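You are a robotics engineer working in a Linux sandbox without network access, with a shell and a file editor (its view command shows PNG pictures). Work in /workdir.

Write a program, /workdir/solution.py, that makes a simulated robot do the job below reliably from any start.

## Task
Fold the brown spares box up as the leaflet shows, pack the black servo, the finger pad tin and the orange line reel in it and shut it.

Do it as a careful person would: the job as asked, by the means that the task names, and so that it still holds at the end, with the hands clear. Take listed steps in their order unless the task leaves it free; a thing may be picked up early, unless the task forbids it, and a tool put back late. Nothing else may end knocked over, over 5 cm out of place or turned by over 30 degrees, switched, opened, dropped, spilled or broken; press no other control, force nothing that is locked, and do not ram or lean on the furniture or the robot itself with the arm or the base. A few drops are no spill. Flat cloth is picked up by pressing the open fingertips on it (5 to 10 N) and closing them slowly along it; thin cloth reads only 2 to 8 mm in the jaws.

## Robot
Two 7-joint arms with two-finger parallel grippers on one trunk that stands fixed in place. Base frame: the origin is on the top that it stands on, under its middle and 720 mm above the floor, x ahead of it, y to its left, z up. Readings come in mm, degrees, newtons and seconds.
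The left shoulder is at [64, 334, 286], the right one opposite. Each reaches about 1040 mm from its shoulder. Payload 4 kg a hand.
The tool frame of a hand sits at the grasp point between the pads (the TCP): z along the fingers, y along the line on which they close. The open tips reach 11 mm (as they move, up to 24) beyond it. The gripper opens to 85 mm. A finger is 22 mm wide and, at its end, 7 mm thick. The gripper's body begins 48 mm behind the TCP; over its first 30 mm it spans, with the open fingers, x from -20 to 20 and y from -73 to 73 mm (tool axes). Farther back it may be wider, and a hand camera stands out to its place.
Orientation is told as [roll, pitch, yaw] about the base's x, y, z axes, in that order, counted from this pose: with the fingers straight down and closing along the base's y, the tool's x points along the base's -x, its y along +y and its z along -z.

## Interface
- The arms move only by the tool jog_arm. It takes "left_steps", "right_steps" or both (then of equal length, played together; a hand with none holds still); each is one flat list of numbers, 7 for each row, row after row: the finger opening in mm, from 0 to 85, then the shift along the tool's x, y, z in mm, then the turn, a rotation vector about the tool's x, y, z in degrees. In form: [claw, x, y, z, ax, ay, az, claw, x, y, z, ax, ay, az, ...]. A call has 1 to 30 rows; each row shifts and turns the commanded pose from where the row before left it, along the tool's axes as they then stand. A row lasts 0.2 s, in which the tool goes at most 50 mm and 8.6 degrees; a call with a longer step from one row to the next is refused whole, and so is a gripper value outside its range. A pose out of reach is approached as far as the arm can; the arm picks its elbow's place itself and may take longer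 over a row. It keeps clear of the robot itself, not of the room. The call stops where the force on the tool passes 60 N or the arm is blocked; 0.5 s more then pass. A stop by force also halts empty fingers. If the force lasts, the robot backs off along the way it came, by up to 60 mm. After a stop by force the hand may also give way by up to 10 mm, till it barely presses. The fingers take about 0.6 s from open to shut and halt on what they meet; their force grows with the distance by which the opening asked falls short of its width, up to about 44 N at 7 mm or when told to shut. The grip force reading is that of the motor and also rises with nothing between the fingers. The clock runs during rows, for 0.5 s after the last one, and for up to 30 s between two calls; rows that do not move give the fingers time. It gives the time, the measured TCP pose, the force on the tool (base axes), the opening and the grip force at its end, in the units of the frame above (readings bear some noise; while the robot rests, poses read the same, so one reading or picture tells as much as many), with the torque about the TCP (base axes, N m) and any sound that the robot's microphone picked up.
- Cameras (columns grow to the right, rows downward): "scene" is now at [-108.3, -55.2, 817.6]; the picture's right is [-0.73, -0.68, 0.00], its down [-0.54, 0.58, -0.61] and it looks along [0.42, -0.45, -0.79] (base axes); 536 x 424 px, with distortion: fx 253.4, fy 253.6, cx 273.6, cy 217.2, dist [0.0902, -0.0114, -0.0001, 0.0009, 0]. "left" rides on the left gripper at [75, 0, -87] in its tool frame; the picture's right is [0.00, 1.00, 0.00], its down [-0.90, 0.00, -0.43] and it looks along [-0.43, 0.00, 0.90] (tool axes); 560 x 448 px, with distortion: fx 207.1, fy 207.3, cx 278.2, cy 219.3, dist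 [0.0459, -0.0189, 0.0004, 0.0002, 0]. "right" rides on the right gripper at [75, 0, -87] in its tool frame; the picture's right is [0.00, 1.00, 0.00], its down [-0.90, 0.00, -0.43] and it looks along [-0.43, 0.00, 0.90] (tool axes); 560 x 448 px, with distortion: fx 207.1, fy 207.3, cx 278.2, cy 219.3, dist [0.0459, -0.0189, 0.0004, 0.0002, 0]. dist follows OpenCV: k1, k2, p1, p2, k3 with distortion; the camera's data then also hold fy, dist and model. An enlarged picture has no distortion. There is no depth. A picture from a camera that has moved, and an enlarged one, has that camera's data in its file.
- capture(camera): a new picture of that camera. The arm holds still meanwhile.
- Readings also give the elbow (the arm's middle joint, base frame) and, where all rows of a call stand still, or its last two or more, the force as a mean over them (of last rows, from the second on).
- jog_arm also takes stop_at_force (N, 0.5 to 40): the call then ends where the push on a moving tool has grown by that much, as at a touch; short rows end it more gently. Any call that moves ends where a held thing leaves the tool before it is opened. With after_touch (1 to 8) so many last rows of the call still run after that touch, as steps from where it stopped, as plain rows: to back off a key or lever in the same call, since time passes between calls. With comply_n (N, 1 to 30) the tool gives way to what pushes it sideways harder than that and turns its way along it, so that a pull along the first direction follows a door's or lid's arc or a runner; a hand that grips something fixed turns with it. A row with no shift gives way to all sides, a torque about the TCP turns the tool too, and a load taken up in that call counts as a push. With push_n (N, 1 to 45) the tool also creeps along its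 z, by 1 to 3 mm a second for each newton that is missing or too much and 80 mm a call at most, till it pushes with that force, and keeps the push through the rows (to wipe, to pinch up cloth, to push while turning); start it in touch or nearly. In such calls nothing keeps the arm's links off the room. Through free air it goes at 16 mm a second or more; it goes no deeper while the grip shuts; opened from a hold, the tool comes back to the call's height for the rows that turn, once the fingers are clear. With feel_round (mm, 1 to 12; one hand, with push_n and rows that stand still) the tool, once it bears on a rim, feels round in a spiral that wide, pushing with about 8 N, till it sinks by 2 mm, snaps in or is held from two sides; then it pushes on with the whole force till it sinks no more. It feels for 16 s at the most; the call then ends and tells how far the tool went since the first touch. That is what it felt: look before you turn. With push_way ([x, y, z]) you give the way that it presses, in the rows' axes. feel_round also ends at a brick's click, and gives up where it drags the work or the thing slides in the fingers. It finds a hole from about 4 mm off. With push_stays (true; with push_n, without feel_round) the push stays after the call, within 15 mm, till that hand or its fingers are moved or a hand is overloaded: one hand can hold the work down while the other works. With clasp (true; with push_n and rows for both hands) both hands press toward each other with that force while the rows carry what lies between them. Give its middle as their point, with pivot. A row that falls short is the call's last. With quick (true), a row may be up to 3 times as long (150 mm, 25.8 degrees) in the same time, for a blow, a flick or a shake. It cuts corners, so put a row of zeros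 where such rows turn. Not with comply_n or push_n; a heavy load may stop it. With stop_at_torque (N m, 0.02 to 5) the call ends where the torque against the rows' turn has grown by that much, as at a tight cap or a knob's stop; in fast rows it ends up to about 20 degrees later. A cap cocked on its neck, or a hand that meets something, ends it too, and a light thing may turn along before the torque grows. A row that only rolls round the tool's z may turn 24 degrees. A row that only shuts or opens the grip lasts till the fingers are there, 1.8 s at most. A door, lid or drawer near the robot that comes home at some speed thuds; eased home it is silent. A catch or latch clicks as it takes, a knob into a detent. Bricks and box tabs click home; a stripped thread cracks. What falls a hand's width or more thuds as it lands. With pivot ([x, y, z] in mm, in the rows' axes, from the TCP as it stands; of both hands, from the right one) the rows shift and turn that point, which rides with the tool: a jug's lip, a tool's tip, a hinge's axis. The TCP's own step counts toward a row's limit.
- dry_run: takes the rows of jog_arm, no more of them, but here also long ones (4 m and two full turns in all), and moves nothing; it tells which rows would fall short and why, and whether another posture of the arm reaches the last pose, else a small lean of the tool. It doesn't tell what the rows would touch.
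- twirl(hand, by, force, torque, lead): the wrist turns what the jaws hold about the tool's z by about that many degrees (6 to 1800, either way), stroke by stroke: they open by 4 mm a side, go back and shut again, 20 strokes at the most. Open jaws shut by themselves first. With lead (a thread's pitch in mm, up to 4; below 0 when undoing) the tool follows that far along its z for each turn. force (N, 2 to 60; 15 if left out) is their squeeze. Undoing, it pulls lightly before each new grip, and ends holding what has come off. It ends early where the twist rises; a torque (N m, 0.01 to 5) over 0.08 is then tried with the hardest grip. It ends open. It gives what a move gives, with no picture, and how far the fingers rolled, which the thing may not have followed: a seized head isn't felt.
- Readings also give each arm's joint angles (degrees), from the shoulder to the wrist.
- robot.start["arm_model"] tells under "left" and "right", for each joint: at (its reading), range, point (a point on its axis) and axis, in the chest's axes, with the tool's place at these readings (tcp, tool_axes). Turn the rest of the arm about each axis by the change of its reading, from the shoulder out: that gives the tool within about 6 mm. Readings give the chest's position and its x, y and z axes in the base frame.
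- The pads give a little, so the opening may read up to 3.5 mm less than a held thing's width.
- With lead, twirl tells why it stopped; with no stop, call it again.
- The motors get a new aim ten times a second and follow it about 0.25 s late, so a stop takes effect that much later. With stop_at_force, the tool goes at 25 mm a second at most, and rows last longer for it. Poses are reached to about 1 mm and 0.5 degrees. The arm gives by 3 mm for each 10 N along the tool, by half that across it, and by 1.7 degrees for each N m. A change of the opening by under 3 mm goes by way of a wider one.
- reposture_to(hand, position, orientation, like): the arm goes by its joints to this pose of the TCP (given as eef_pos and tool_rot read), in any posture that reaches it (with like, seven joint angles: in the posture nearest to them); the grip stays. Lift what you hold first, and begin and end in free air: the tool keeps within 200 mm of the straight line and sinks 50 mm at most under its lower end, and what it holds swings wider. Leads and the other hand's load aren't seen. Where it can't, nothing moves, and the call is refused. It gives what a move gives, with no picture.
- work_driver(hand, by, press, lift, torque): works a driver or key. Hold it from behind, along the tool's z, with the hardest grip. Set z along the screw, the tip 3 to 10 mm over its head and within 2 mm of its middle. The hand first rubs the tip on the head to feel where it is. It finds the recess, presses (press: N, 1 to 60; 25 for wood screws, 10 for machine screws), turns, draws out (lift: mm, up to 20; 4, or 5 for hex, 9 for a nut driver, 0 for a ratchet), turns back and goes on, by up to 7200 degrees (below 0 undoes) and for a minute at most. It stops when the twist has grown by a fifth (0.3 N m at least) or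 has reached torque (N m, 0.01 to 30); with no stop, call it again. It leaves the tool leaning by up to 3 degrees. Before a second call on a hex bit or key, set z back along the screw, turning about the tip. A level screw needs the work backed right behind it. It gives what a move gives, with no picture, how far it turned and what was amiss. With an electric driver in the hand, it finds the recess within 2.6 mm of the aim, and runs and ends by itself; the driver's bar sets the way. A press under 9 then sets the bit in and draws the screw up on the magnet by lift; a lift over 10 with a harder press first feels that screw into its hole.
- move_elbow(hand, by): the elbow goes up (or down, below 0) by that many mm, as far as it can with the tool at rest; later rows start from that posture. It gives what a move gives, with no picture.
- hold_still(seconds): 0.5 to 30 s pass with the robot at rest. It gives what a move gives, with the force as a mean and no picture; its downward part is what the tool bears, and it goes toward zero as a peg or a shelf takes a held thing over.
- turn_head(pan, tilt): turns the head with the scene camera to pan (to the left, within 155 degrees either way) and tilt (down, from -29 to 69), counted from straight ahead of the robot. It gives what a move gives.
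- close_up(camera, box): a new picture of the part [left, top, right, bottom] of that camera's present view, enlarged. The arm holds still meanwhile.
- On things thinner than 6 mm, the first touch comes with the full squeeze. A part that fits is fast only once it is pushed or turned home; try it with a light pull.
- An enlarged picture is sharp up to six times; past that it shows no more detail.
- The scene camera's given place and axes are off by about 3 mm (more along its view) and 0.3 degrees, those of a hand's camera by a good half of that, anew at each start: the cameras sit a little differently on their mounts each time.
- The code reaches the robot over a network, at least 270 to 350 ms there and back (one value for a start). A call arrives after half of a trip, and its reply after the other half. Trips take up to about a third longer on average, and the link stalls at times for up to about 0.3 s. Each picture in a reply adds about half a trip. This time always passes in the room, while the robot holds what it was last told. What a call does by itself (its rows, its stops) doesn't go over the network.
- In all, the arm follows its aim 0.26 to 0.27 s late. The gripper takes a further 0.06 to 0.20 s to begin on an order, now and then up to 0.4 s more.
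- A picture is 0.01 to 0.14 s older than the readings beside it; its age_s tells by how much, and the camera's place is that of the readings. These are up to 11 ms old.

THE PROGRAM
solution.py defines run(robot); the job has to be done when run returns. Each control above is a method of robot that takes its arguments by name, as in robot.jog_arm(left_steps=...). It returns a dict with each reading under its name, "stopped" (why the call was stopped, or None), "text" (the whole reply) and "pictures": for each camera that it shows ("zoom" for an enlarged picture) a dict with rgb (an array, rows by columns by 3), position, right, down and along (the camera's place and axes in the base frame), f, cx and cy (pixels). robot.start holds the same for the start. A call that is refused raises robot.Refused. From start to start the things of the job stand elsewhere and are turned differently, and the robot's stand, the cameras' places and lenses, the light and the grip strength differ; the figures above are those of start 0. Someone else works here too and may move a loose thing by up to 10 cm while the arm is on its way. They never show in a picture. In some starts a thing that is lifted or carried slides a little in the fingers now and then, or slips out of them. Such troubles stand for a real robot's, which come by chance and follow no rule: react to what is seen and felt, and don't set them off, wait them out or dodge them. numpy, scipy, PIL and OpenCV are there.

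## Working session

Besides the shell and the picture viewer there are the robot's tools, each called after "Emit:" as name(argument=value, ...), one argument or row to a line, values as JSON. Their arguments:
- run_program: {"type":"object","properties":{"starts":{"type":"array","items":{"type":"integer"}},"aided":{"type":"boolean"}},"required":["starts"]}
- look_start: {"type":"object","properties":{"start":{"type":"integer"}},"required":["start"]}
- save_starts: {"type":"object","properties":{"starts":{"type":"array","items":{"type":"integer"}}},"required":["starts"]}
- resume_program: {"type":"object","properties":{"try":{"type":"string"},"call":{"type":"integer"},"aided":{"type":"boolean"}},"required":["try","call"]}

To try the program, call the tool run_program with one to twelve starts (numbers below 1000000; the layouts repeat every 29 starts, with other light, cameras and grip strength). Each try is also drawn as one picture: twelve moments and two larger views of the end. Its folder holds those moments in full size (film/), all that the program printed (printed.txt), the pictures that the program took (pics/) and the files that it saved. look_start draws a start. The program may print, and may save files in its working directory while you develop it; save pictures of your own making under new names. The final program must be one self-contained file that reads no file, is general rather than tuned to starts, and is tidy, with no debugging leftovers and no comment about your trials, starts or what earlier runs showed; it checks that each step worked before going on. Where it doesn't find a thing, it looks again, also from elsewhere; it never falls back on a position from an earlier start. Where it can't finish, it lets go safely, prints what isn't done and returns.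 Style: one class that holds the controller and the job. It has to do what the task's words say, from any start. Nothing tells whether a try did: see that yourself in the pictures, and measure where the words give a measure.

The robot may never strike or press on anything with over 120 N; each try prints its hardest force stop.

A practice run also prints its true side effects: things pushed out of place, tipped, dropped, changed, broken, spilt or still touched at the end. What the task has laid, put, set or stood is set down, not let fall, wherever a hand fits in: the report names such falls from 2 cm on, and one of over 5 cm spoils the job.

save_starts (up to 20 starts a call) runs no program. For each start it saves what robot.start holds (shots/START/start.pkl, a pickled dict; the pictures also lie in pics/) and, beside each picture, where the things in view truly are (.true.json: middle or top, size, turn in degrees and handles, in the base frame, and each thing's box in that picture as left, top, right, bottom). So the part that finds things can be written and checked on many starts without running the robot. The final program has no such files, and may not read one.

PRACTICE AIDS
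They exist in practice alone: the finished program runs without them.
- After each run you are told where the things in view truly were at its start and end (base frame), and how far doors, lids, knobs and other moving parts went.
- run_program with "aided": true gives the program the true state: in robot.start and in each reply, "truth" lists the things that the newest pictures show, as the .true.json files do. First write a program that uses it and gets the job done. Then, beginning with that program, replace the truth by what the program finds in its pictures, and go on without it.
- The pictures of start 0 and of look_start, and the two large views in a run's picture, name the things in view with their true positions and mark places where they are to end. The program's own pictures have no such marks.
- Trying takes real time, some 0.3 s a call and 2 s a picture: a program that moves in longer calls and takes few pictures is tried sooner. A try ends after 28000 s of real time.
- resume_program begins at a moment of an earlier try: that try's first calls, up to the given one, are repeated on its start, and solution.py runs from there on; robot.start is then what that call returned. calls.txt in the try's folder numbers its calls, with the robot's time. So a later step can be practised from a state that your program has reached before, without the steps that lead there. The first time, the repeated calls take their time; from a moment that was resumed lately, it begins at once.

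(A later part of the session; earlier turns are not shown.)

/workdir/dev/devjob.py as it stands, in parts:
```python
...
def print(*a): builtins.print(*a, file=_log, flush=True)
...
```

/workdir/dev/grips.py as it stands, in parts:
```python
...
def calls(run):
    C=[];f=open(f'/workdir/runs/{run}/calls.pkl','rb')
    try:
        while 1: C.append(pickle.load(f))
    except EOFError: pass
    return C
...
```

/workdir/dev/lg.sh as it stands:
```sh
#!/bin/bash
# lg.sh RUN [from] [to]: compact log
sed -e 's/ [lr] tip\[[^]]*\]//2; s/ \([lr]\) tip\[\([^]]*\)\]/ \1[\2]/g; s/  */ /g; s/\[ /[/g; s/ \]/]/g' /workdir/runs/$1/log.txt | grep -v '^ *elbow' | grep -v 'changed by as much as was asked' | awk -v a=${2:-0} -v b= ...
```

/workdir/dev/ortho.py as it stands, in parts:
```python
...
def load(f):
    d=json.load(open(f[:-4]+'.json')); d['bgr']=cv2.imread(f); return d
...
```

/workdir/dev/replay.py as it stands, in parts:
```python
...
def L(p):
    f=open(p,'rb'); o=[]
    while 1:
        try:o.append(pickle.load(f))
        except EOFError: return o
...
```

View /workdir/runs/067_start16/film.png

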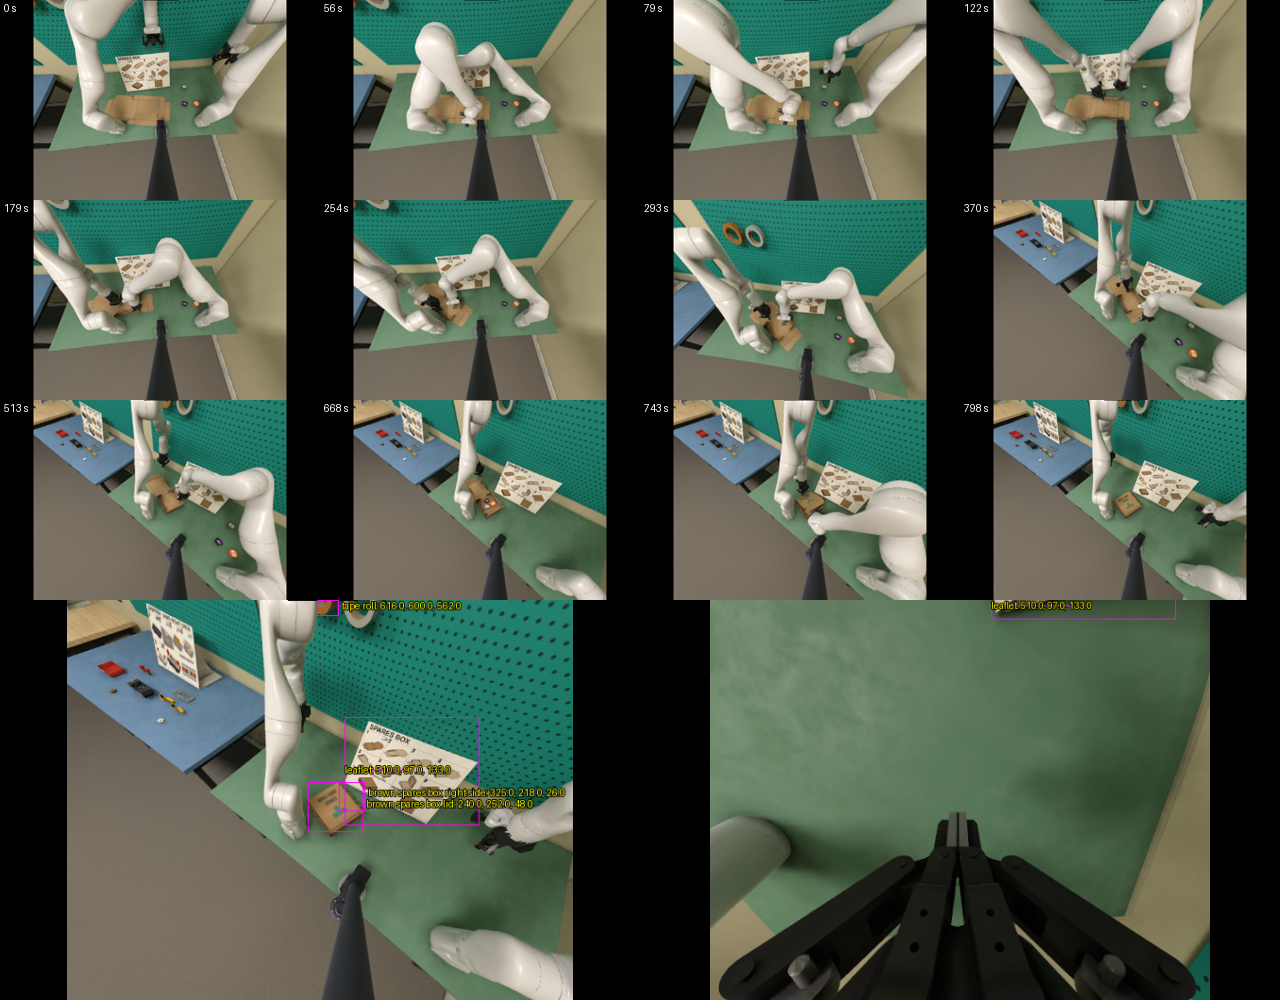

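```bash
cd /workdir; ls runs/067_start16; grep -E "^ *(101|102|115|116)[ :.]" runs/067_start16/calls.txt | cut -c1-600; python - <<'E'
import pickle
c=pickle.load(open('runs/067_start16/calls.pkl','rb'))
print(type(c),len(c))
x=c[101] if isinstance(c,list) else c[list(c)[101]]
print(str(x)[:1500])
E
cat dev/devjob.py | head -120
```

```text
calls.pkl
calls.txt
film
film.png
log.txt
looks.pkl
pics
printed.txt
solution.py
states.pkl
101 254.9 s jog_arm
102 256.4 s jog_arm
115 287.6 s jog_arm
116 289.3 s jog_arm
<class 'tuple'> 4


import builtins, time, pickle, traceback, os
np.set_printoptions(precision=1, suppress=True, linewidth=220)
_log = open('log.txt', 'w')
def print(*a): builtins.print(*a, file=_log, flush=True)
SHORT = lambda n: ''.join(w[0] for w in n.split()).upper() if ' ' in n else n
OVERRIDE = False; MOST_FAILS = 4


class Dev(BoxJob):
    def __init__(self, robot):
        self.T = {}; self.ncall = 0; self.npic = 0
        if 'STATE' in globals():
            import base64
            sts = [pickle.loads(base64.b64decode(s)) for s in STATE]
            self.which = which = int(np.argmin([sum(np.linalg.norm(s['aim'][h][0] - robot.start[h + '_eef_pos']) for h in HANDS) for s in sts]))
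            self.__dict__.update(sts[which]); self.which = which; self.fails = 0; self.__dict__.setdefault('rolled', False); self.__dict__.setdefault('bumped', False); self.__dict__.setdefault('packed', set()); self.__dict__.setdefault('fallen', {}); self.__dict__.setdefault('barred', []); self.plan = None; self.robot = robot; self.reply = robot.start
            self.aim = {h: Aim(*x) for h, x in self.aim.items()}; self.steps, self.scores, self.shaped = {}, {}, (None, None); self.carrying = self.carrying and (*self.carrying[:2], Aim(*self.carrying[2]))
            self.npic = 0
        else:
            BoxJob.__init__(self, robot)
        self.fake = 'Fake' in str(type(robot)); self.cpu = time.process_time()
        self.upd(robot.start)

    def state(self):
        return {k: ({h: tuple(x) for h, x in v.items()} if k == 'aim' else (*v[:2], tuple(v[2])) if k == 'carrying' and v else v) for k, v in self.__dict__.items() if k not in ('robot', 'reply', 'steps', 'scores', 'shaped', 'shots')}

    def upd(self, r):
        new = {t['name'].replace('brown spares box', '').strip() or 'box': t for t in r.get('truth', []) or []}
        self.T.update(new)
        if 'box' in new:
            b = new['box']; o = vec(*b['centre'][:2], 0); yaw = b['yaw']; t = new.get('lid flap')
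            if 'inside' in new: o = vec(*new['inside']['top'][:2], 0) + 2 * turn(Z, yaw)[:, 1] * -1
            if t and 'lid' in self.T and 'back wall' in self.T and abs(self.T['lid']['now']) < 3 and abs(self.T['back wall']['now']) < 3:
                d = vec(*t['pivot']) - o; yaw += wrap(np.degrees(np.arctan2(d[1], d[0])) - 90 - yaw)
            self.tp = o, turn(Z, yaw)

    def call(self, name, **a):
        before = self.reply
        if not self.fake:
            with open('states.pkl', 'ab') as f: pickle.dump((self.ncall, self.state()), f)
        r = BoxJob.call(self, name, **a)
        keep = lambda d: {k: v for k, v in d.items() if k not in ('pictures', 'truth', 'arm_model')}
        if name in ('jog_arm', 'move_elbow') and not self.fake:
            with open('calls.pkl', 'ab') as f: pickle.dump((name, a, keep(before), keep(r)), f)
        self.upd(r); self.ncall += 1
        if self.fake and 'left_steps' in a and hasattr(self, 'inside'): self.clicks = 2
        if name == 'capture':
            p = r['pictures'][a['camera']]
            self.shots = getattr(self, 'shots', [])[-7:] + [({**p, 'rgb': cv2.imencode('.png', p['rgb'])[1]}, keep(self.reply))]
        if r.get('stopped'): print(self.ncall, 'STOP', name, r['stopped'][:110])
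        for k in r:
            if 'leant' in k or 'touch' in k or 'short by' in str(r[k]) and k != 'text': print(self.ncall, 'KEY', k, r[k])
        if name == 'move_elbow': print('  elbow', a['hand'], round(a['by']), before[a['hand'] + '_joint angles'][2], r[a['hand'] + '_joint angles'][2])
        return r

    def log_look(self, kind, n, state, *args):
        with open('looks.pkl', 'ab') as f: pickle.dump((self.ncall, kind, self.shots[-n:], state, args, dict(self.T), getattr(self, 'tp', None)), f)

    def truths(self):
        t = self.T['leaflet']; self.leaflet = (vec(*t['centre'][:2], 0), turn(Z, t['yaw']))
        self.place = self.tp
        for n in ITEMS:
            if n in self.T: self.items[n] = (vec(*self.T[n]['centre'][:2], self.T[n]['foot_top_z'][0]), self.T[n]['yaw'])

    def survey(self):
        if self.fake:
            self.find_table([self.view(p) for p in self.robot.start['pictures'].values()]); self.truths()
            self.limber_up(); return
        BoxJob.survey(self)
        print(self.ncall, self.reply['time'], 'survey', self.as_slide(self.place), self.leaflet[0], {SHORT(n): v[0][:2] for n, v in self.items.items()})
        if 'leaflet' in self.T: print('   leaflet error', self.leaflet[0][:2] - self.T['leaflet']['centre'][:2], round(wrap(heading_of(self.leaflet[1]) - self.T['leaflet']['yaw']), 1))

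    def look(self, *cameras):
        return [] if self.fake else BoxJob.look(self, *cameras)

    def find_box(self, cameras, earlier=()):
        if self.fake:
            self.guesses = self.guesses[:1]; self.angles = dict(self.guesses[0]); self.reply['time'] += .6 * len(cameras); return []
        was, n, state = self.as_slide(self.place), self.ncall, pickle.loads(pickle.dumps(self.state()))
        try:
            views = BoxJob.find_box(self, cameras, earlier)
        finally:
            self.log_look('box', len(cameras) + (self.ncall - n > len(cameras)), state, cameras)
        s = f"{self.ncall} {self.reply['time']:.0f}   box {self.as_slide(self.place)} moved {self.travel(was, self.as_slide(self.place)):.1f}" + ' WIDE' * (self.ncall - n > len(cameras))
        if hasattr(self, 'tp'):
            e = (self.place[0] - self.tp[0]) @ self.tp[1]; a = wrap(heading_of(self.place[1]) - heading_of(self.tp[1]))
            off = {k: (round(v), round(self.T[k]['now'])) for k, v in self.angles.items() if k in self.T and abs(v - self.T[k]['now']) > 7}
            s += f" err {e[:2]} {a:.1f} " + ' '.join(f'{SHORT(k)}{v[0]}/{v[1]}' for k, v in off.items())
            if OVERRIDE and (np.linalg.norm(e) > 7 or abs(a) > 2.5): self.place = self.tp; s += ' OVERRIDDEN'
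        else: s += ' ' + ' '.join(f'{SHORT(k)}{v:.0f}' for k, v in self.angles.items() if abs(v - state['angles'].get(k, 0)) > 3)
        print(s); return views

    def spot_item(self, name, views):
        return False if self.fake else BoxJob.spot_item(self, name, views)

    def find_item(self, name, views):
        if self.fake: return True
        state = pickle.loads(pickle.dumps(self.state())); ok = BoxJob.find_item(self, name, views); self.log_look('item', 1, state, name)
        s = f"{self.ncall} {self.reply['time']:.0f}   {name} " + (f"{self.items[name][0]} {self.items[name][1]:.0f}" if ok else 'NOT SEEN')
        if ok and name in self.T: s += f" err {self.items[name][0][:2] - self.T[name]['centre'][:2]} {wrap(2 * (self.items[name][1] - self.T[name]['yaw'])) / 2 * (name == SERVO):.0f} tilt {self.T[name]['tilt']}"
        print(s); return ok

    def bring(self, goals):
        try: BoxJob.bring(self, goals)
        except Setback as e:
            if 'free way' in str(e):
                with open('brings.pkl', 'ab') as f: pickle.dump((self.state(), {h: tuple(g) for h, g in goals.items()}), f)
            raise

    def feel_edge(self, *a):
        return (np.zeros(3), 0) if self.fake else BoxJob.feel_edge(self, *a)

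    def check_grip(self):
        if not self.fake: BoxJob.check_grip(self)

    def raise_elbows(self):
        if not self.fake: BoxJob.raise_elbows(self)
Traceback (most recent call last):
  File "<stdin>", line 4, in <module>
IndexError: list index out of range
```

```bash
cd /workdir; python - <<'E'
import pickle,sys
sys.path.insert(0,'dev')
from replay import L
c=L('runs/067_start16/calls.pkl')
for name,a,b,r in c:
    if 254<r['time']<258 or 287<r['time']<291:
        print(name,r['time'],{k:(len(v)//7 if isinstance(v,list) else v) for k,v in a.items()})
        print(r['text'][:900]); print()
E
cat src/e_move.py
```

```text
jog_arm 254.9 {'right_steps': 2, 'left_steps': 2}
time: 254.9
left_eef_pos: [224.4, 337.3, 32.4]
left_tool_rot: [-16.1, -24.4, -88.4]
left_wrist_force: [0.2, -0.1, 0.1]
left_mean force: [0.4, -0.72, 0.47]
left_wrist_torque: [0.0, -0.01, 0.0]
left_gripper_width: 0.0
left_grip_force: 23.4
left_joint angles: [-30.2, 38.2, -2.2, 138.1, -23.3, 31.8, -37.1]
left_elbow: [280.4, 463.9, 616.5]
right_eef_pos: [255.9, 208.8, 26.5]
right_tool_rot: [5.3, 1.5, 8.3]
right_wrist_force: [-2.3, -3.4, 32.2]
right_mean force: [-2.34, -4.0, 31.38]
right_wrist_torque: [-0.03, -0.2, -0.03]
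right_gripper_width: 0.0
right_grip_force: 18.8
right_joint angles: [63.0, 51.2, -8.4, 82.9, 3.9, 42.4, 117.3]
right_elbow: [212.3, -40.9, 550.9]
left joints allow a turn about the tool's z of: [340.0, -190.0]
right joints allow a turn about the tool's z of: [340.0, -100.0]
chest position: [-0.1, -0.1, 285.7]
chest axes: [[1.0, 0.0, 0.0003], [0.0, 1.0, 0.0002], [-0.0003, -0

jog_arm 256.4 {'left_steps': 22}
time: 256.4
left_eef_pos: [245.2, 342.7, 34.8]
left_tool_rot: [-16.6, -24.9, -88.1]
left_wrist_force: [0.1, -1.7, -0.4]
left_wrist_torque: [0.01, -0.06, 0.03]
left_gripper_width: 0.0
left_grip_force: 23.1
left_joint angles: [-28.6, 38.5, -1.2, 133.8, -22.6, 36.2, -39.0]
left_elbow: [286.6, 459.3, 614.3]
right_eef_pos: [255.7, 209.7, 27.2]
right_tool_rot: [5.3, 1.3, 8.3]
right_wrist_force: [0.0, 0.3, 0.6]
right_wrist_torque: [0.0, 0.0, 0.0]
right_gripper_width: 0.0
right_grip_force: 23.6
right_joint angles: [63.1, 51.2, -8.6, 82.9, 4.3, 42.4, 117.0]
right_elbow: [212.3, -40.9, 550.9]
left joints allow a turn about the tool's z of: [340.0, -190.0]
chest position: [0.0, 0.0, 285.7]
chest axes: [[1.0, 0.0, 0.0], [0.0, 1.0, 0.0], [0.0, 0.0, 1.0]]
head pan, tilt: [-5.0, 66.0]
stops so far: 1, the hardest at 60 N
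stopped in row 4 (right hand): the force on the tool passed its limit at 60 N (the

jog_arm 287.6 {'right_steps': 2, 'left_steps': 2}
time: 287.6
left_eef_pos: [221.8, 338.2, 33.4]
left_tool_rot: [-15.7, -24.6, -88.6]
left_wrist_force: [0.2, -0.9, 0.6]
left_mean force: [0.38, -0.62, 0.53]
left_wrist_torque: [0.0, 0.03, 0.01]
left_gripper_width: 0.0
left_grip_force: 23.2
left_joint angles: [-33.4, 38.2, -5.6, 138.5, -20.1, 30.6, -39.9]
left_elbow: [276.4, 475.7, 616.7]
right_eef_pos: [254.4, 206.3, 26.5]
right_tool_rot: [5.2, 1.7, 8.2]
right_wrist_force: [-1.6, -4.0, 31.1]
right_mean force: [-0.86, -4.13, 30.3]
right_wrist_torque: [-0.01, -0.25, -0.05]
right_gripper_width: 0.0
right_grip_force: 19.0
right_joint angles: [62.9, 51.1, -8.7, 83.3, 4.0, 42.4, 117.2]
right_elbow: [216.3, -42.5, 554.1]
left joints allow a turn about the tool's z of: [340.0, -200.0]
right joints allow a turn about the tool's z of: [340.0, -100.0]
chest position: [-0.1, -0.1, 285.7]
chest axes: [[1.0, 0.0, 0.0003], [0.0, 1.0, 0.0002], [-0.0003, 

jog_arm 289.3 {'left_steps': 22}
time: 289.3
left_eef_pos: [260.5, 357.9, 36.8]
left_tool_rot: [-15.7, -24.5, -88.6]
left_wrist_force: [0.7, 0.4, 0.1]
left_wrist_torque: [0.01, 0.01, 0.04]
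left_gripper_width: 0.0
left_grip_force: 23.7
left_joint angles: [-31.3, 38.4, -3.4, 130.7, -18.7, 38.1, -42.2]
left_elbow: [281.2, 469.9, 616.3]
right_eef_pos: [253.9, 209.0, 27.2]
right_tool_rot: [5.9, 1.5, 8.7]
right_wrist_force: [-0.3, -1.3, 2.0]
right_wrist_torque: [-0.05, -0.01, -0.01]
right_gripper_width: 0.0
right_grip_force: 23.6
right_joint angles: [62.6, 51.0, -9.1, 83.6, 4.3, 41.5, 117.4]
right_elbow: [216.2, -43.3, 552.7]
left joints allow a turn about the tool's z of: [330.0, -190.0]
chest position: [0.0, 0.1, 285.7]
chest axes: [[1.0, 0.0001, 0.0], [-0.0001, 1.0, 0.0], [0.0, 0.0, 1.0]]
head pan, tilt: [38.5, 61.5]
stops so far: 2, the hardest at 60 N
stopped in row 5 (right hand): the force on the tool passed its limit 


    # ------------------------------------------------------------------ moving

    def call(self, name, **arguments):
        reply = getattr(self.robot, name)(**arguments)
        self.reply = reply if "left_eef_pos" in reply else self.reply
        self.clicks += str(reply.get("heard")).count("click")
        self.bumped |= "passed its limit" in str(reply.get("stopped"))
        return reply

    def pose(self, hand):
        turned = Rotation.from_euler("xyz", self.reply[hand + "_tool_rot"], degrees=True).as_matrix()
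        return vec(*self.reply[hand + "_eef_pos"]), turned @ DOWN

    def force(self, hand):
        return vec(*self.reply[hand + "_wrist_force"])

    def settle(self, *hands):
        """After a move that was cut short, takes the measured poses as the aims."""
        for hand in hands:
            self.aim[hand] = Aim(*self.pose(hand), self.aim[hand].width)

    def chain(self, hand, angles):
        """The TCP, the tool's axes, the joints' places and the Jacobian at these joint angles."""
        model = self.arm_model[hand]
        R, shift, points, axes = np.eye(3), self.chest, [], []
        for angle, at, point, axis in zip(angles, model["at"], np.array(model["point"]), np.array(model["axis"])):
            points.append(R @ point + shift)
            axes.append(R @ unit(axis))
            R = R @ turn(axis, angle - at)
            shift = points[-1] - R @ point
        p = R @ model["tcp"] + shift
        return p, R @ np.transpose(model["tool_axes"]), np.array(points), np.r_[np.cross(axes, p - points).T, np.transpose(axes)]

    def give(self, hand):
        """The matrix that tells how far a hand yields, where it now is, to a force on it."""
        _, R, _, J = self.chain(hand, self.reply[hand + "_joint angles"])
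        return 1e-6 * J[:3] @ J[:3].T + .16 * np.eye(3) + .12 * np.outer(R[:, 2], R[:, 2])

    def shifted(self, hand, shift, step=45):
        aim = self.aim[hand]
        return aim._replace(p=aim.p + shift, step=step)

    def rows(self, hand, way):
        """The rows that lead a hand through these aims, each with the aim that it reaches."""
        p, R = self.aim[hand][:2]
        rows = []
        for aim in way:
            twist = Rotation.from_matrix(R.T @ aim.R).as_rotvec()
            n = int(np.ceil(max(1, np.linalg.norm(aim.p - p) / aim.step, np.degrees(np.linalg.norm(twist)) / 8.4)))
            shift, part = (aim.p - p) / n, Rotation.from_rotvec(twist / n).as_matrix()
            for _ in range(n):
                row = [aim.width, *(shift @ R), *np.degrees(twist / n)]
                p, R = p + shift, R @ part
                rows.append((row, Aim(p, R, aim.width)))
        return rows

    def move(self, ways, **options):
        """Leads the hands through their lists of aims, together; tells whether they got through."""
        rows = {hand: self.rows(hand, way) for hand, way in ways.items()}
        count = max(map(len, rows.values()))
        for part in rows.values():
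            last = part[-1][1]
            part += [([last.width] + [0] * 6, last)] * (count - len(part))
        for first in range(0, count, 30):
            parts = {hand: part[first:first + 30] for hand, part in rows.items()}
            self.call("jog_arm", **options,
                      **{hand + "_steps": [float(x) for row, _ in part for x in row] for hand, part in parts.items()})
            self.aim.update({hand: part[-1][1] for hand, part in parts.items()})
            if self.reply["stopped"]:
                self.settle(*HANDS)
                return False
            for hand in filter(self.fell_short, rows):
                self.bar(hand, self.aim[hand])
                self.settle(*rows)
                return False
        return True

    def bar(self, hand, aim):
        """Keeps later plans away from an aim that a hand could not get to."""
        self.barred.append((hand, aim.p - WRIST_TO_TCP * aim.R[:, 2]))
        self.scores.clear()

    def fell_short(self, hand):
        """Whether the last call could not bring a hand to its aim."""
        told = any(key.startswith(hand + " hand out of reach") and "short by" in str(value) for key, value in self.reply.items())
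        return told or np.linalg.norm(self.pose(hand)[0] - self.aim[hand].p) > 12 + 2 * np.linalg.norm(self.force(hand))

    def must_move(self, ways):
        if not self.move(ways):
            raise Setback(f"a move ended early ({self.reply['stopped'] or 'out of reach'})")

    def slip_to(self, hand, aim):
        """Goes on to an aim also where the robot halts because the card has slid between the fingers."""
        for _ in range(3):
            if self.move({hand: [aim]}) or "held thing" not in str(self.reply["stopped"]):
                break
        if self.reply["stopped"]:
            raise Setback(f"a move ended early ({self.reply['stopped']})")

    def polar(self, hand, aim):
        """A pose as bearing, distance and height of the wrist from the shoulder, heading and lean."""
        span = aim.p - WRIST_TO_TCP * aim.R[:, 2] - self.shoulder[hand]
        bearing = np.degrees(np.arctan2(span[1], span[0]))
        local = turn(Z, -bearing) @ aim.R
        lean = -unit(local[:2, 2]) * np.degrees(np.arccos(np.clip(-local[2, 2], -1, 1)))
        heading, roll = -heading_of(self.tool_turn(0.0, lean).T @ local), self.posture(hand, aim.p, aim.R)[2]
        return vec(bearing, np.hypot(*span[:2]), span[2], roll + wrap(heading - roll), *lean)

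    def from_polar(self, hand, q):
        flat = q.reshape(-1, 6)
        about = turn(Z, flat[:, 0])
        R = about @ self.tool_turn(flat[:, 3], flat[:, 4:])
        p = self.shoulder[hand] + about[..., 0] * flat[:, 1:2] + flat[:, 2:3] * Z + WRIST_TO_TCP * R[..., 2]
        return p.reshape(*q.shape[:-1], 3), R.reshape(*q.shape[:-1], 3, 3)

    def air_gaps(self, hand, p, R, width, *others):
        """The clearances of an arm in free air, one for each kind of obstacle, with the other arm at these aims.

        What is carried also keeps away from the table's open edge.
        """
        balls, ease = self.arm_shape(hand, p, R, width)
        gaps = [ease + 10, *self.room_gaps(hand, balls), balls[..., :4, 2].min(-1) - 40]
        if self.carrying and self.carrying[0] == hand:
            gaps.append(np.maximum(self.table_gaps(p)[..., 3] / 8 + 10, 9))
        if self.angles:
            gaps.append(self.card_gap((balls[..., :14, :] - self.place[0]) @ self.place[1], self.angles))
        gaps += [self.ball_gap(balls, self.arm_shape(OTHER[hand], *other[:3])[0]) - 8 for other in others]
        return np.stack(gaps, -1)

    def arms_apart(self, hand, aim, other):
        return self.ball_gap(self.arm_shape(hand, *aim[:3])[0], self.arm_shape(OTHER[hand], *other[:3])[0])

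    def route(self, hand, start, goal, other):
        """Aims that lead a hand through free air to its goal, or None."""
        a, b = self.polar(hand, start), self.polar(hand, goal)
        width = max(start.width, goal.width)
        ends = [self.air_gaps(hand, *aim[:2], width, other) for aim in (start, goal)]
        if ends[1].min() < -12 or self.arms_apart(hand, goal, other) < 2:
            return None
        t = np.linspace(0, 1, 25)
        rise = 5 * (np.abs(b - a) / (6, 45, 45, 8, 8, 8)).max() * t[:, None]
        need = np.minimum(np.minimum(ends[0] + rise, ends[1] + rise[::-1]) - 3, np.minimum(ends[0].min() + rise, ends[1].min() + rise[::-1]).clip(9, 22))
        bumps = np.stack([np.interp(t, (0, .25, .75, 1), weights) for weights in ((0, 1, 0, 0), (0, 0, 1, 0))], 1)
        line, rng = a + t[:, None] * (b - a), np.random.default_rng(2)
        bend, best = np.zeros((1, 2, 6)), None
        for spread in (1, .6, 3, 1.5, .6, .3, 0):
            q = line + bumps @ bend
            lack = np.maximum(need - self.air_gaps(hand, *self.from_polar(hand, q), width, other), 0).max((1, 2))
            cost = lack + (np.abs(np.diff(q, axis=1)) / (6, 45, 45, 8, 8, 8)).max(2).sum(1) / 3
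            k = np.argmin(cost)
            best = (lack[k], q[k], bend[k])
            if lack[k] < 1:
                break
            noise = rng.normal(size=(120, 1, 6)) + .6 * rng.normal(size=(120, 2, 6))
            noise[0] = 0
            bend = bend[k] + spread * noise * (14, 60, 60, 25, 10, 10) * rng.uniform(.3, 1, (120, 1, 1))
        if best[0] > 14:
            return None
        q = best[1]
        effort = np.r_[0, np.cumsum(1e-6 + self.efforts(*self.from_polar(hand, q)))]
        marks = np.linspace(0, effort[-1], int(effort[-1]) + 2)[1:]
        p, R = self.from_polar(hand, np.stack([np.interp(marks, effort, column) for column in q.T], 1))
        return [Aim(*pose, goal.width, 49) for pose in zip(p, R)]

    @staticmethod
    def efforts(p, R):
        """How many rows the stretches between these poses take."""
        angles = np.degrees(Rotation.from_matrix(np.swapaxes(R[:-1], 1, 2) @ R[1:]).magnitude())
        return np.maximum(np.linalg.norm(np.diff(p, axis=0), axis=1) / 44, angles / 7.8)

    def aside(self, hand, *others):
        """A pose out of the way for a hand, on its own side, with the other arm at these aims."""
        q = np.array(list(itertools.product(np.arange(-96, 97, 12), (320, 400, 480), (170, 260, 330),
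                                            (-70, 0, 70), [0], [0])), float)
        p, R = self.from_polar(hand, q)
        gap = self.air_gaps(hand, p, R, self.aim[hand].width, *others).min(-1)
        far = (np.abs(q - self.polar(hand, self.aim[hand])) / (6, 45, 45, 8, 8, 8)).max(1)
        apart = np.min([np.linalg.norm((p - other.p)[:, :2], axis=1) for other in others], 0)
        across = np.maximum(250 - p[:, 1] * np.sign(self.shoulder[hand][1]), 0)
        k = np.argmin(far / 2 + across / 12 - np.minimum(gap, 40) - np.minimum(apart, 350) / 12)
        return Aim(p[k], R[k], self.aim[hand].width)

    def plans(self, goals):
        """Orders of single moves that may bring the hands to their goals, the shortest first."""
        for order in itertools.permutations(goals):
            if len(order) == 2 or self.arms_apart(order[0], goals[order[0]], self.aim[OTHER[order[0]]]) > 70:
                yield [(hand, goals[hand]) for hand in order]
        for order in itertools.permutations(goals):
            hand, other = order[0], OTHER[order[0]]
            yield [(other, self.aside(other, self.aim[hand], goals[hand]))] + [(h, goals[h]) for h in order]
        for order in itertools.permutations(goals):
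            hand, other = order[0], OTHER[order[0]]
            away = self.aside(other, goals[hand])
            yield [(hand, self.aside(hand, self.aim[other], away)), (other, away)] + [(h, goals[h]) for h in order]

    def bring(self, goals):
        """Brings one hand or both through free air to these aims; a hand that is in the way goes aside."""
        for plan in self.plans(goals):
            aims, legs = dict(self.aim), []
            for hand, goal in plan:
                way = self.route(hand, aims[hand], goal, aims[OTHER[hand]])
                if way is None:
                    break
                aims[hand] = goal
                legs += [{hand: part} for part in self.portions(way)]
            else:
                for leg in legs:
                    self.must_move(leg)
                    self.raise_elbows()
                return
        for hand, goal in goals.items():
            self.bar(hand, goal)
        raise Setback("no free way for the arms")

    @staticmethod
    def portions(way, most=14):
        count = -(-len(way) // most)
        return [way[k * len(way) // count:(k + 1) * len(way) // count] for k in range(count)]

    def raise_elbows(self):
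        """Puts an elbow that has drifted sideways back on top, where the clearances count on it."""
        for hand in HANDS:
            off = self.posture(hand, *self.pose(hand))[1] - self.reply[hand + "_elbow"]
            if np.linalg.norm(off) > 80:
                self.call("move_elbow", hand=hand, by=float(off[2] + 30))

    def loaded(self, hand, aim, force, step=5):
        """The aim at which a hand that stands at this aim's pose bears that force; a stretched arm gets less."""
        beyond = self.give(hand) @ force
        return aim._replace(p=aim.p - beyond * min(1, MOST_GIVE / (np.linalg.norm(beyond) + 1e-9)), step=step)

    def bear(self, hand, force):
        """The aim at which a hand that presses on the card comes to bear that force, or as much of it as its arm can."""
        give, p = self.give(hand), self.pose(hand)[0]
        beyond = p - self.aim[hand].p - give @ self.force(hand) + np.outer(np.linspace(1, .4, 25), give @ force)
        return self.aim[hand]._replace(p=p - beyond[np.argmax(np.linalg.norm(beyond, axis=1) < MOST_GIVE)], step=3)

    def press(self, hand, held, force):
        """The aims that bring a hand down on the card with that force."""
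        return [held._replace(p=held.p + 6 * Z, step=30), self.loaded(hand, held, force * Z, 6)]

    def lift_off(self, *hands):
        """Lifts these hands straight up and clear, one after the other."""
        ways, wait = {}, 0
        for hand in hands:
            p = self.pose(hand)[0]
            ways[hand] = [self.aim[hand]] * wait + [self.aim[hand]._replace(p=vec(*p[:2], z), step=step)
                                                    for z, step in ((p[2] + 10, 14), (max(100, p[2] + 55), 25))]
            wait = len(self.rows(hand, ways[hand]))
        self.must_move(ways)

    def pinch(self, hand, width=0.0):
        """Shuts the fingers on the card where they stand, or opens them that wide."""
        self.pinching = None if width else hand
        self.must_move({hand: [self.aim[hand]._replace(width=width)]})
```

```bash
cd /workdir; for d in runs/06[2-7]*; do grep -A1 "passed its limit at" $d/log.txt | grep -v setback | grep -v '^--' | paste - - | sed "s|^|$(basename $d) |" | cut -c1-30,48-62,95-112,135-200; done; dev/lg.sh 067_start16 | grep -E "swept|nudged|STEP .*E "; dev/lg.sh 067_start16 | tail -22; tail -12 runs/067_start16/printed.txt | cut -c1-250
```

```text
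062_start25 87 STOP jog_arm stleft hand): themit at 60 N (the r the	   in must_move < sweep_ear < fold
062_start25 92 283   box [220.ved 15.2 err [ 
065_start13 73 STOP jog_arm stight hand): themit at 60 N (the r the	   in must_move < fold_flap < fold
065_start13 78 180   box [216.ved 31.0 err [2
065_start25 34 STOP jog_arm steft hand): the it at 87 N (the rethe 	   in must_move < bring < bring < take_up < take_up < fold_fl
065_start25 41 104   box [ 53.ved 10.7 WIDE e_arm stopped in roorce on the tool passed its limit at 73 N (the readings are from a
065_start25    in must_move < ake_up < take_ux [ 55.  -92.   -0 [-0.2 -3. ] 0.1 
065_start25 49 STOP jog_arm steft hand): the it at 63 N (the rethe 	   in must_move < bring < bring < take_up < take_up < fold_fl
065_start25 55 170   box [ 57.ved 3.6 WIDE errm stopped in row ce on the tool passed its limit at 60 N (the readings are from aft
065_start25    in must_move < ake_up < take_uht 58 65.5 29.3
065_start3 358 STOP jog_arm stleft hand): themit at 68 N (the r the	   in must_move < shut_lid < fold
065_start3 363 892   box [ 327 moved 5.5 err 9	372 STOP jog_armt hand): the force on the tool passed its limit at 72 N (the readi
065_start3    in must_move < s7 940   box [ 3r [0.  5.6] 0.5 RB19
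065_start3 384 STOP jog_arm steft hand): the it at 71 N (the rethe 	   in must_move < shut_lid < fold
067_start16 102 STOP jog_arm sright hand): thimit at 60 N (the r the	   in must_move < sweep_ear < fold
067_start16 109 262   box [284oved 5.6 err [ stopped in row 5 ( on the tool passed its limit at 60 N (the readings are from after
067_start16    in must_move < 123 296   box [r [-0.2 -2.4] -0.5
45 124 STEP RFE 25 right at [146. -98.] -4 [11, -12] hold [5. 69.] 0 [12, -3]
47 133 . swept: r[47.3 -50.7 9.2] e[0 2 0] F[-1 -1 3] e[1 0 9] F[0 1 28] | RS94 RFE157 
48 139 . nudged: r[103.7 -71.5 30.6] e[3 1 0] F[5 1 0] e[1 -1 9] F[0 2 27] | RS92 RFE89 
65 171 STEP LFE 29 right at [-143. -97.] 5 [-5, -7] hold [6. 78.] 44 [14, 20]
67 180 . swept: r[-48.6 -56.3 8.] e[4 0 1] F[1 -4 7] e[0 0 8] F[0 2 26] | LS94 LFE155 
68 186 . nudged: r[-101.9 -71.2 28.1] e[-2 1 -2] F[-5 1 0] e[0 0 8] F[0 0 25] | LS92 LFE88 
76 196 STEP RBE 23 left at [146. 94.] 4 [2, 19] hold [2. -71.] 0 [4, -3]
78 205 . swept: l[53. 47.6 8.3] e[-1 0 -1] F[-1 1 0] e[5 7 18] F[-3 -4 31] | RS81 RBE149 
79 211 . nudged: l[103.8 71.2 30.] e[3 0 0] F[4 -1 -2] e[5 7 18] F[-2 -2 31] | RS92 RBE84 
99 245 STEP LBE 17 left at [-149. 93.] 176 [-2, 29] hold [47. -35.] -135 [5, -1]
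101 255 . swept: l[-53.9 37.9 11.2] e[0 0 0] F[0 0 0] e[-2 8 19] F[0 -4 32] | LS80 LBE150 
113 278 STEP LBE 16 left at [-149. 93.] 176 [-2, 29] hold [47. -35.] -135 [5, -1]
115 288 . swept: l[-55.6 37.7 12.2] e[-1 -1 1] F[1 -1 1] e[-1 6 19] F[1 -4 31] | LS75 LBE148 
140 336 STEP LBE 14 left at [-149. 93.] -4 [-2, 29] hold [47. -35.] -135 [5, -1]
142 346 . swept: l[-53.3 37.4 11.7] e[1 -1 0] F[1 0 1] e[-1 5 20] F[-1 -7 30] | LBE152 
143 352 . nudged: l[-102.9 72.1 30.5] e[-1 -1 -1] F[-6 1 2] e[-1 6 20] F[-1 -6 31] | LS92 LBE90 
294 688 . raised: l[84.4 117.9 185.5] e[1 3 0] F[1 3 1] | BW79 lid-2 LF10 
296 693 . let go: l[85.1 236.7 126.2] e[1 1 -1] F[1 0 1] w30.1/0.1 | lid0 RLW98 LF30 
299 696 box [268.1 343.1 -17.] moved 18.6 err [-0.9 15.2] 1.0 LF52/30 BW24/79
299 696 . done back wall: | | box [1. -15.] -1.0 
304 708 box [266.1 328.6 -17.8] moved 14.9 err [0.4 0.8] 0.2 LF58/30
312 726 box [266.1 328.1 -17.8] moved 0.5 err [0.6 0.3] 0.2 LF59/30
312 726 STEP lid 14 left at [4. 368.] 92 [10, 18] hold [-10. -118.] -85 [-23, -21]
313 731 . behind: l[0.9 359.2 42.4] e[1 1 0] F[-1 0 0] e[-1 -1 0] F[0 1 0] | BW27 
314 736 . raise: l[-0. 102.5 194.] e[0 -1 0] F[0 0 0] e[-1 -1 0] F[0 0 0] | lid9 LF36 
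315 740 . raise: l[-0.7 78.6 67.9] e[-1 0 0] F[0 0 3] e[0 -1 0] F[0 0 0] | RBE90 BW90 lid55 
316 742 . clamp: l[-4.6 91.1 56.5] e[3 3 10] F[3 2 32] e[0 -2 -1] F[0 -3 -1] | lid58 LF32 
317 743 . feel: r[-0.4 -109. 38.8] e[0 -4 -1] F[1 -6 0] | lid57 LF34 
318 746 . tuck 20: r[-0.3 -115.7 57.2] e[0 -2 -1] F[0 -2 -1] | lid66 LF69 
319 748 . tuck 0: r[-1.1 -95.1 56.9] e[-1 -2 -2] F[1 -3 -1] | lid64 LF100 
320 751 . lower: l[-5.6 90. 51.5] e[2 2 5] F[1 2 19] e[0 -1 0] F[0 0 0] | lid86 LF93 
323 758 . felt: l[-5.7 89.7 51.5] e[2 1 5] F[0 1 19] e[0 0 0] F[0 0 0] | lid87 
324 761 . press: l[-5.8 89.7 51.3] e[2 1 5] F[1 1 19] e[0 1 0] F[-1 0 2] | lid92 LF89 
327 763 box [264.6 327.1 -18.] moved 1.8 err [-0.1 0.2] 0.0 
336 783 box [264.6 326.6 -18.] moved 0.5 err [0.7 -1.1] 0.0 
336 783 . done lid: | LF88 
The box is folded, packed and shut.
END 797.4 cpu 92 ['lid'] 
end 797.4 ['lid'] setbacks 2
```

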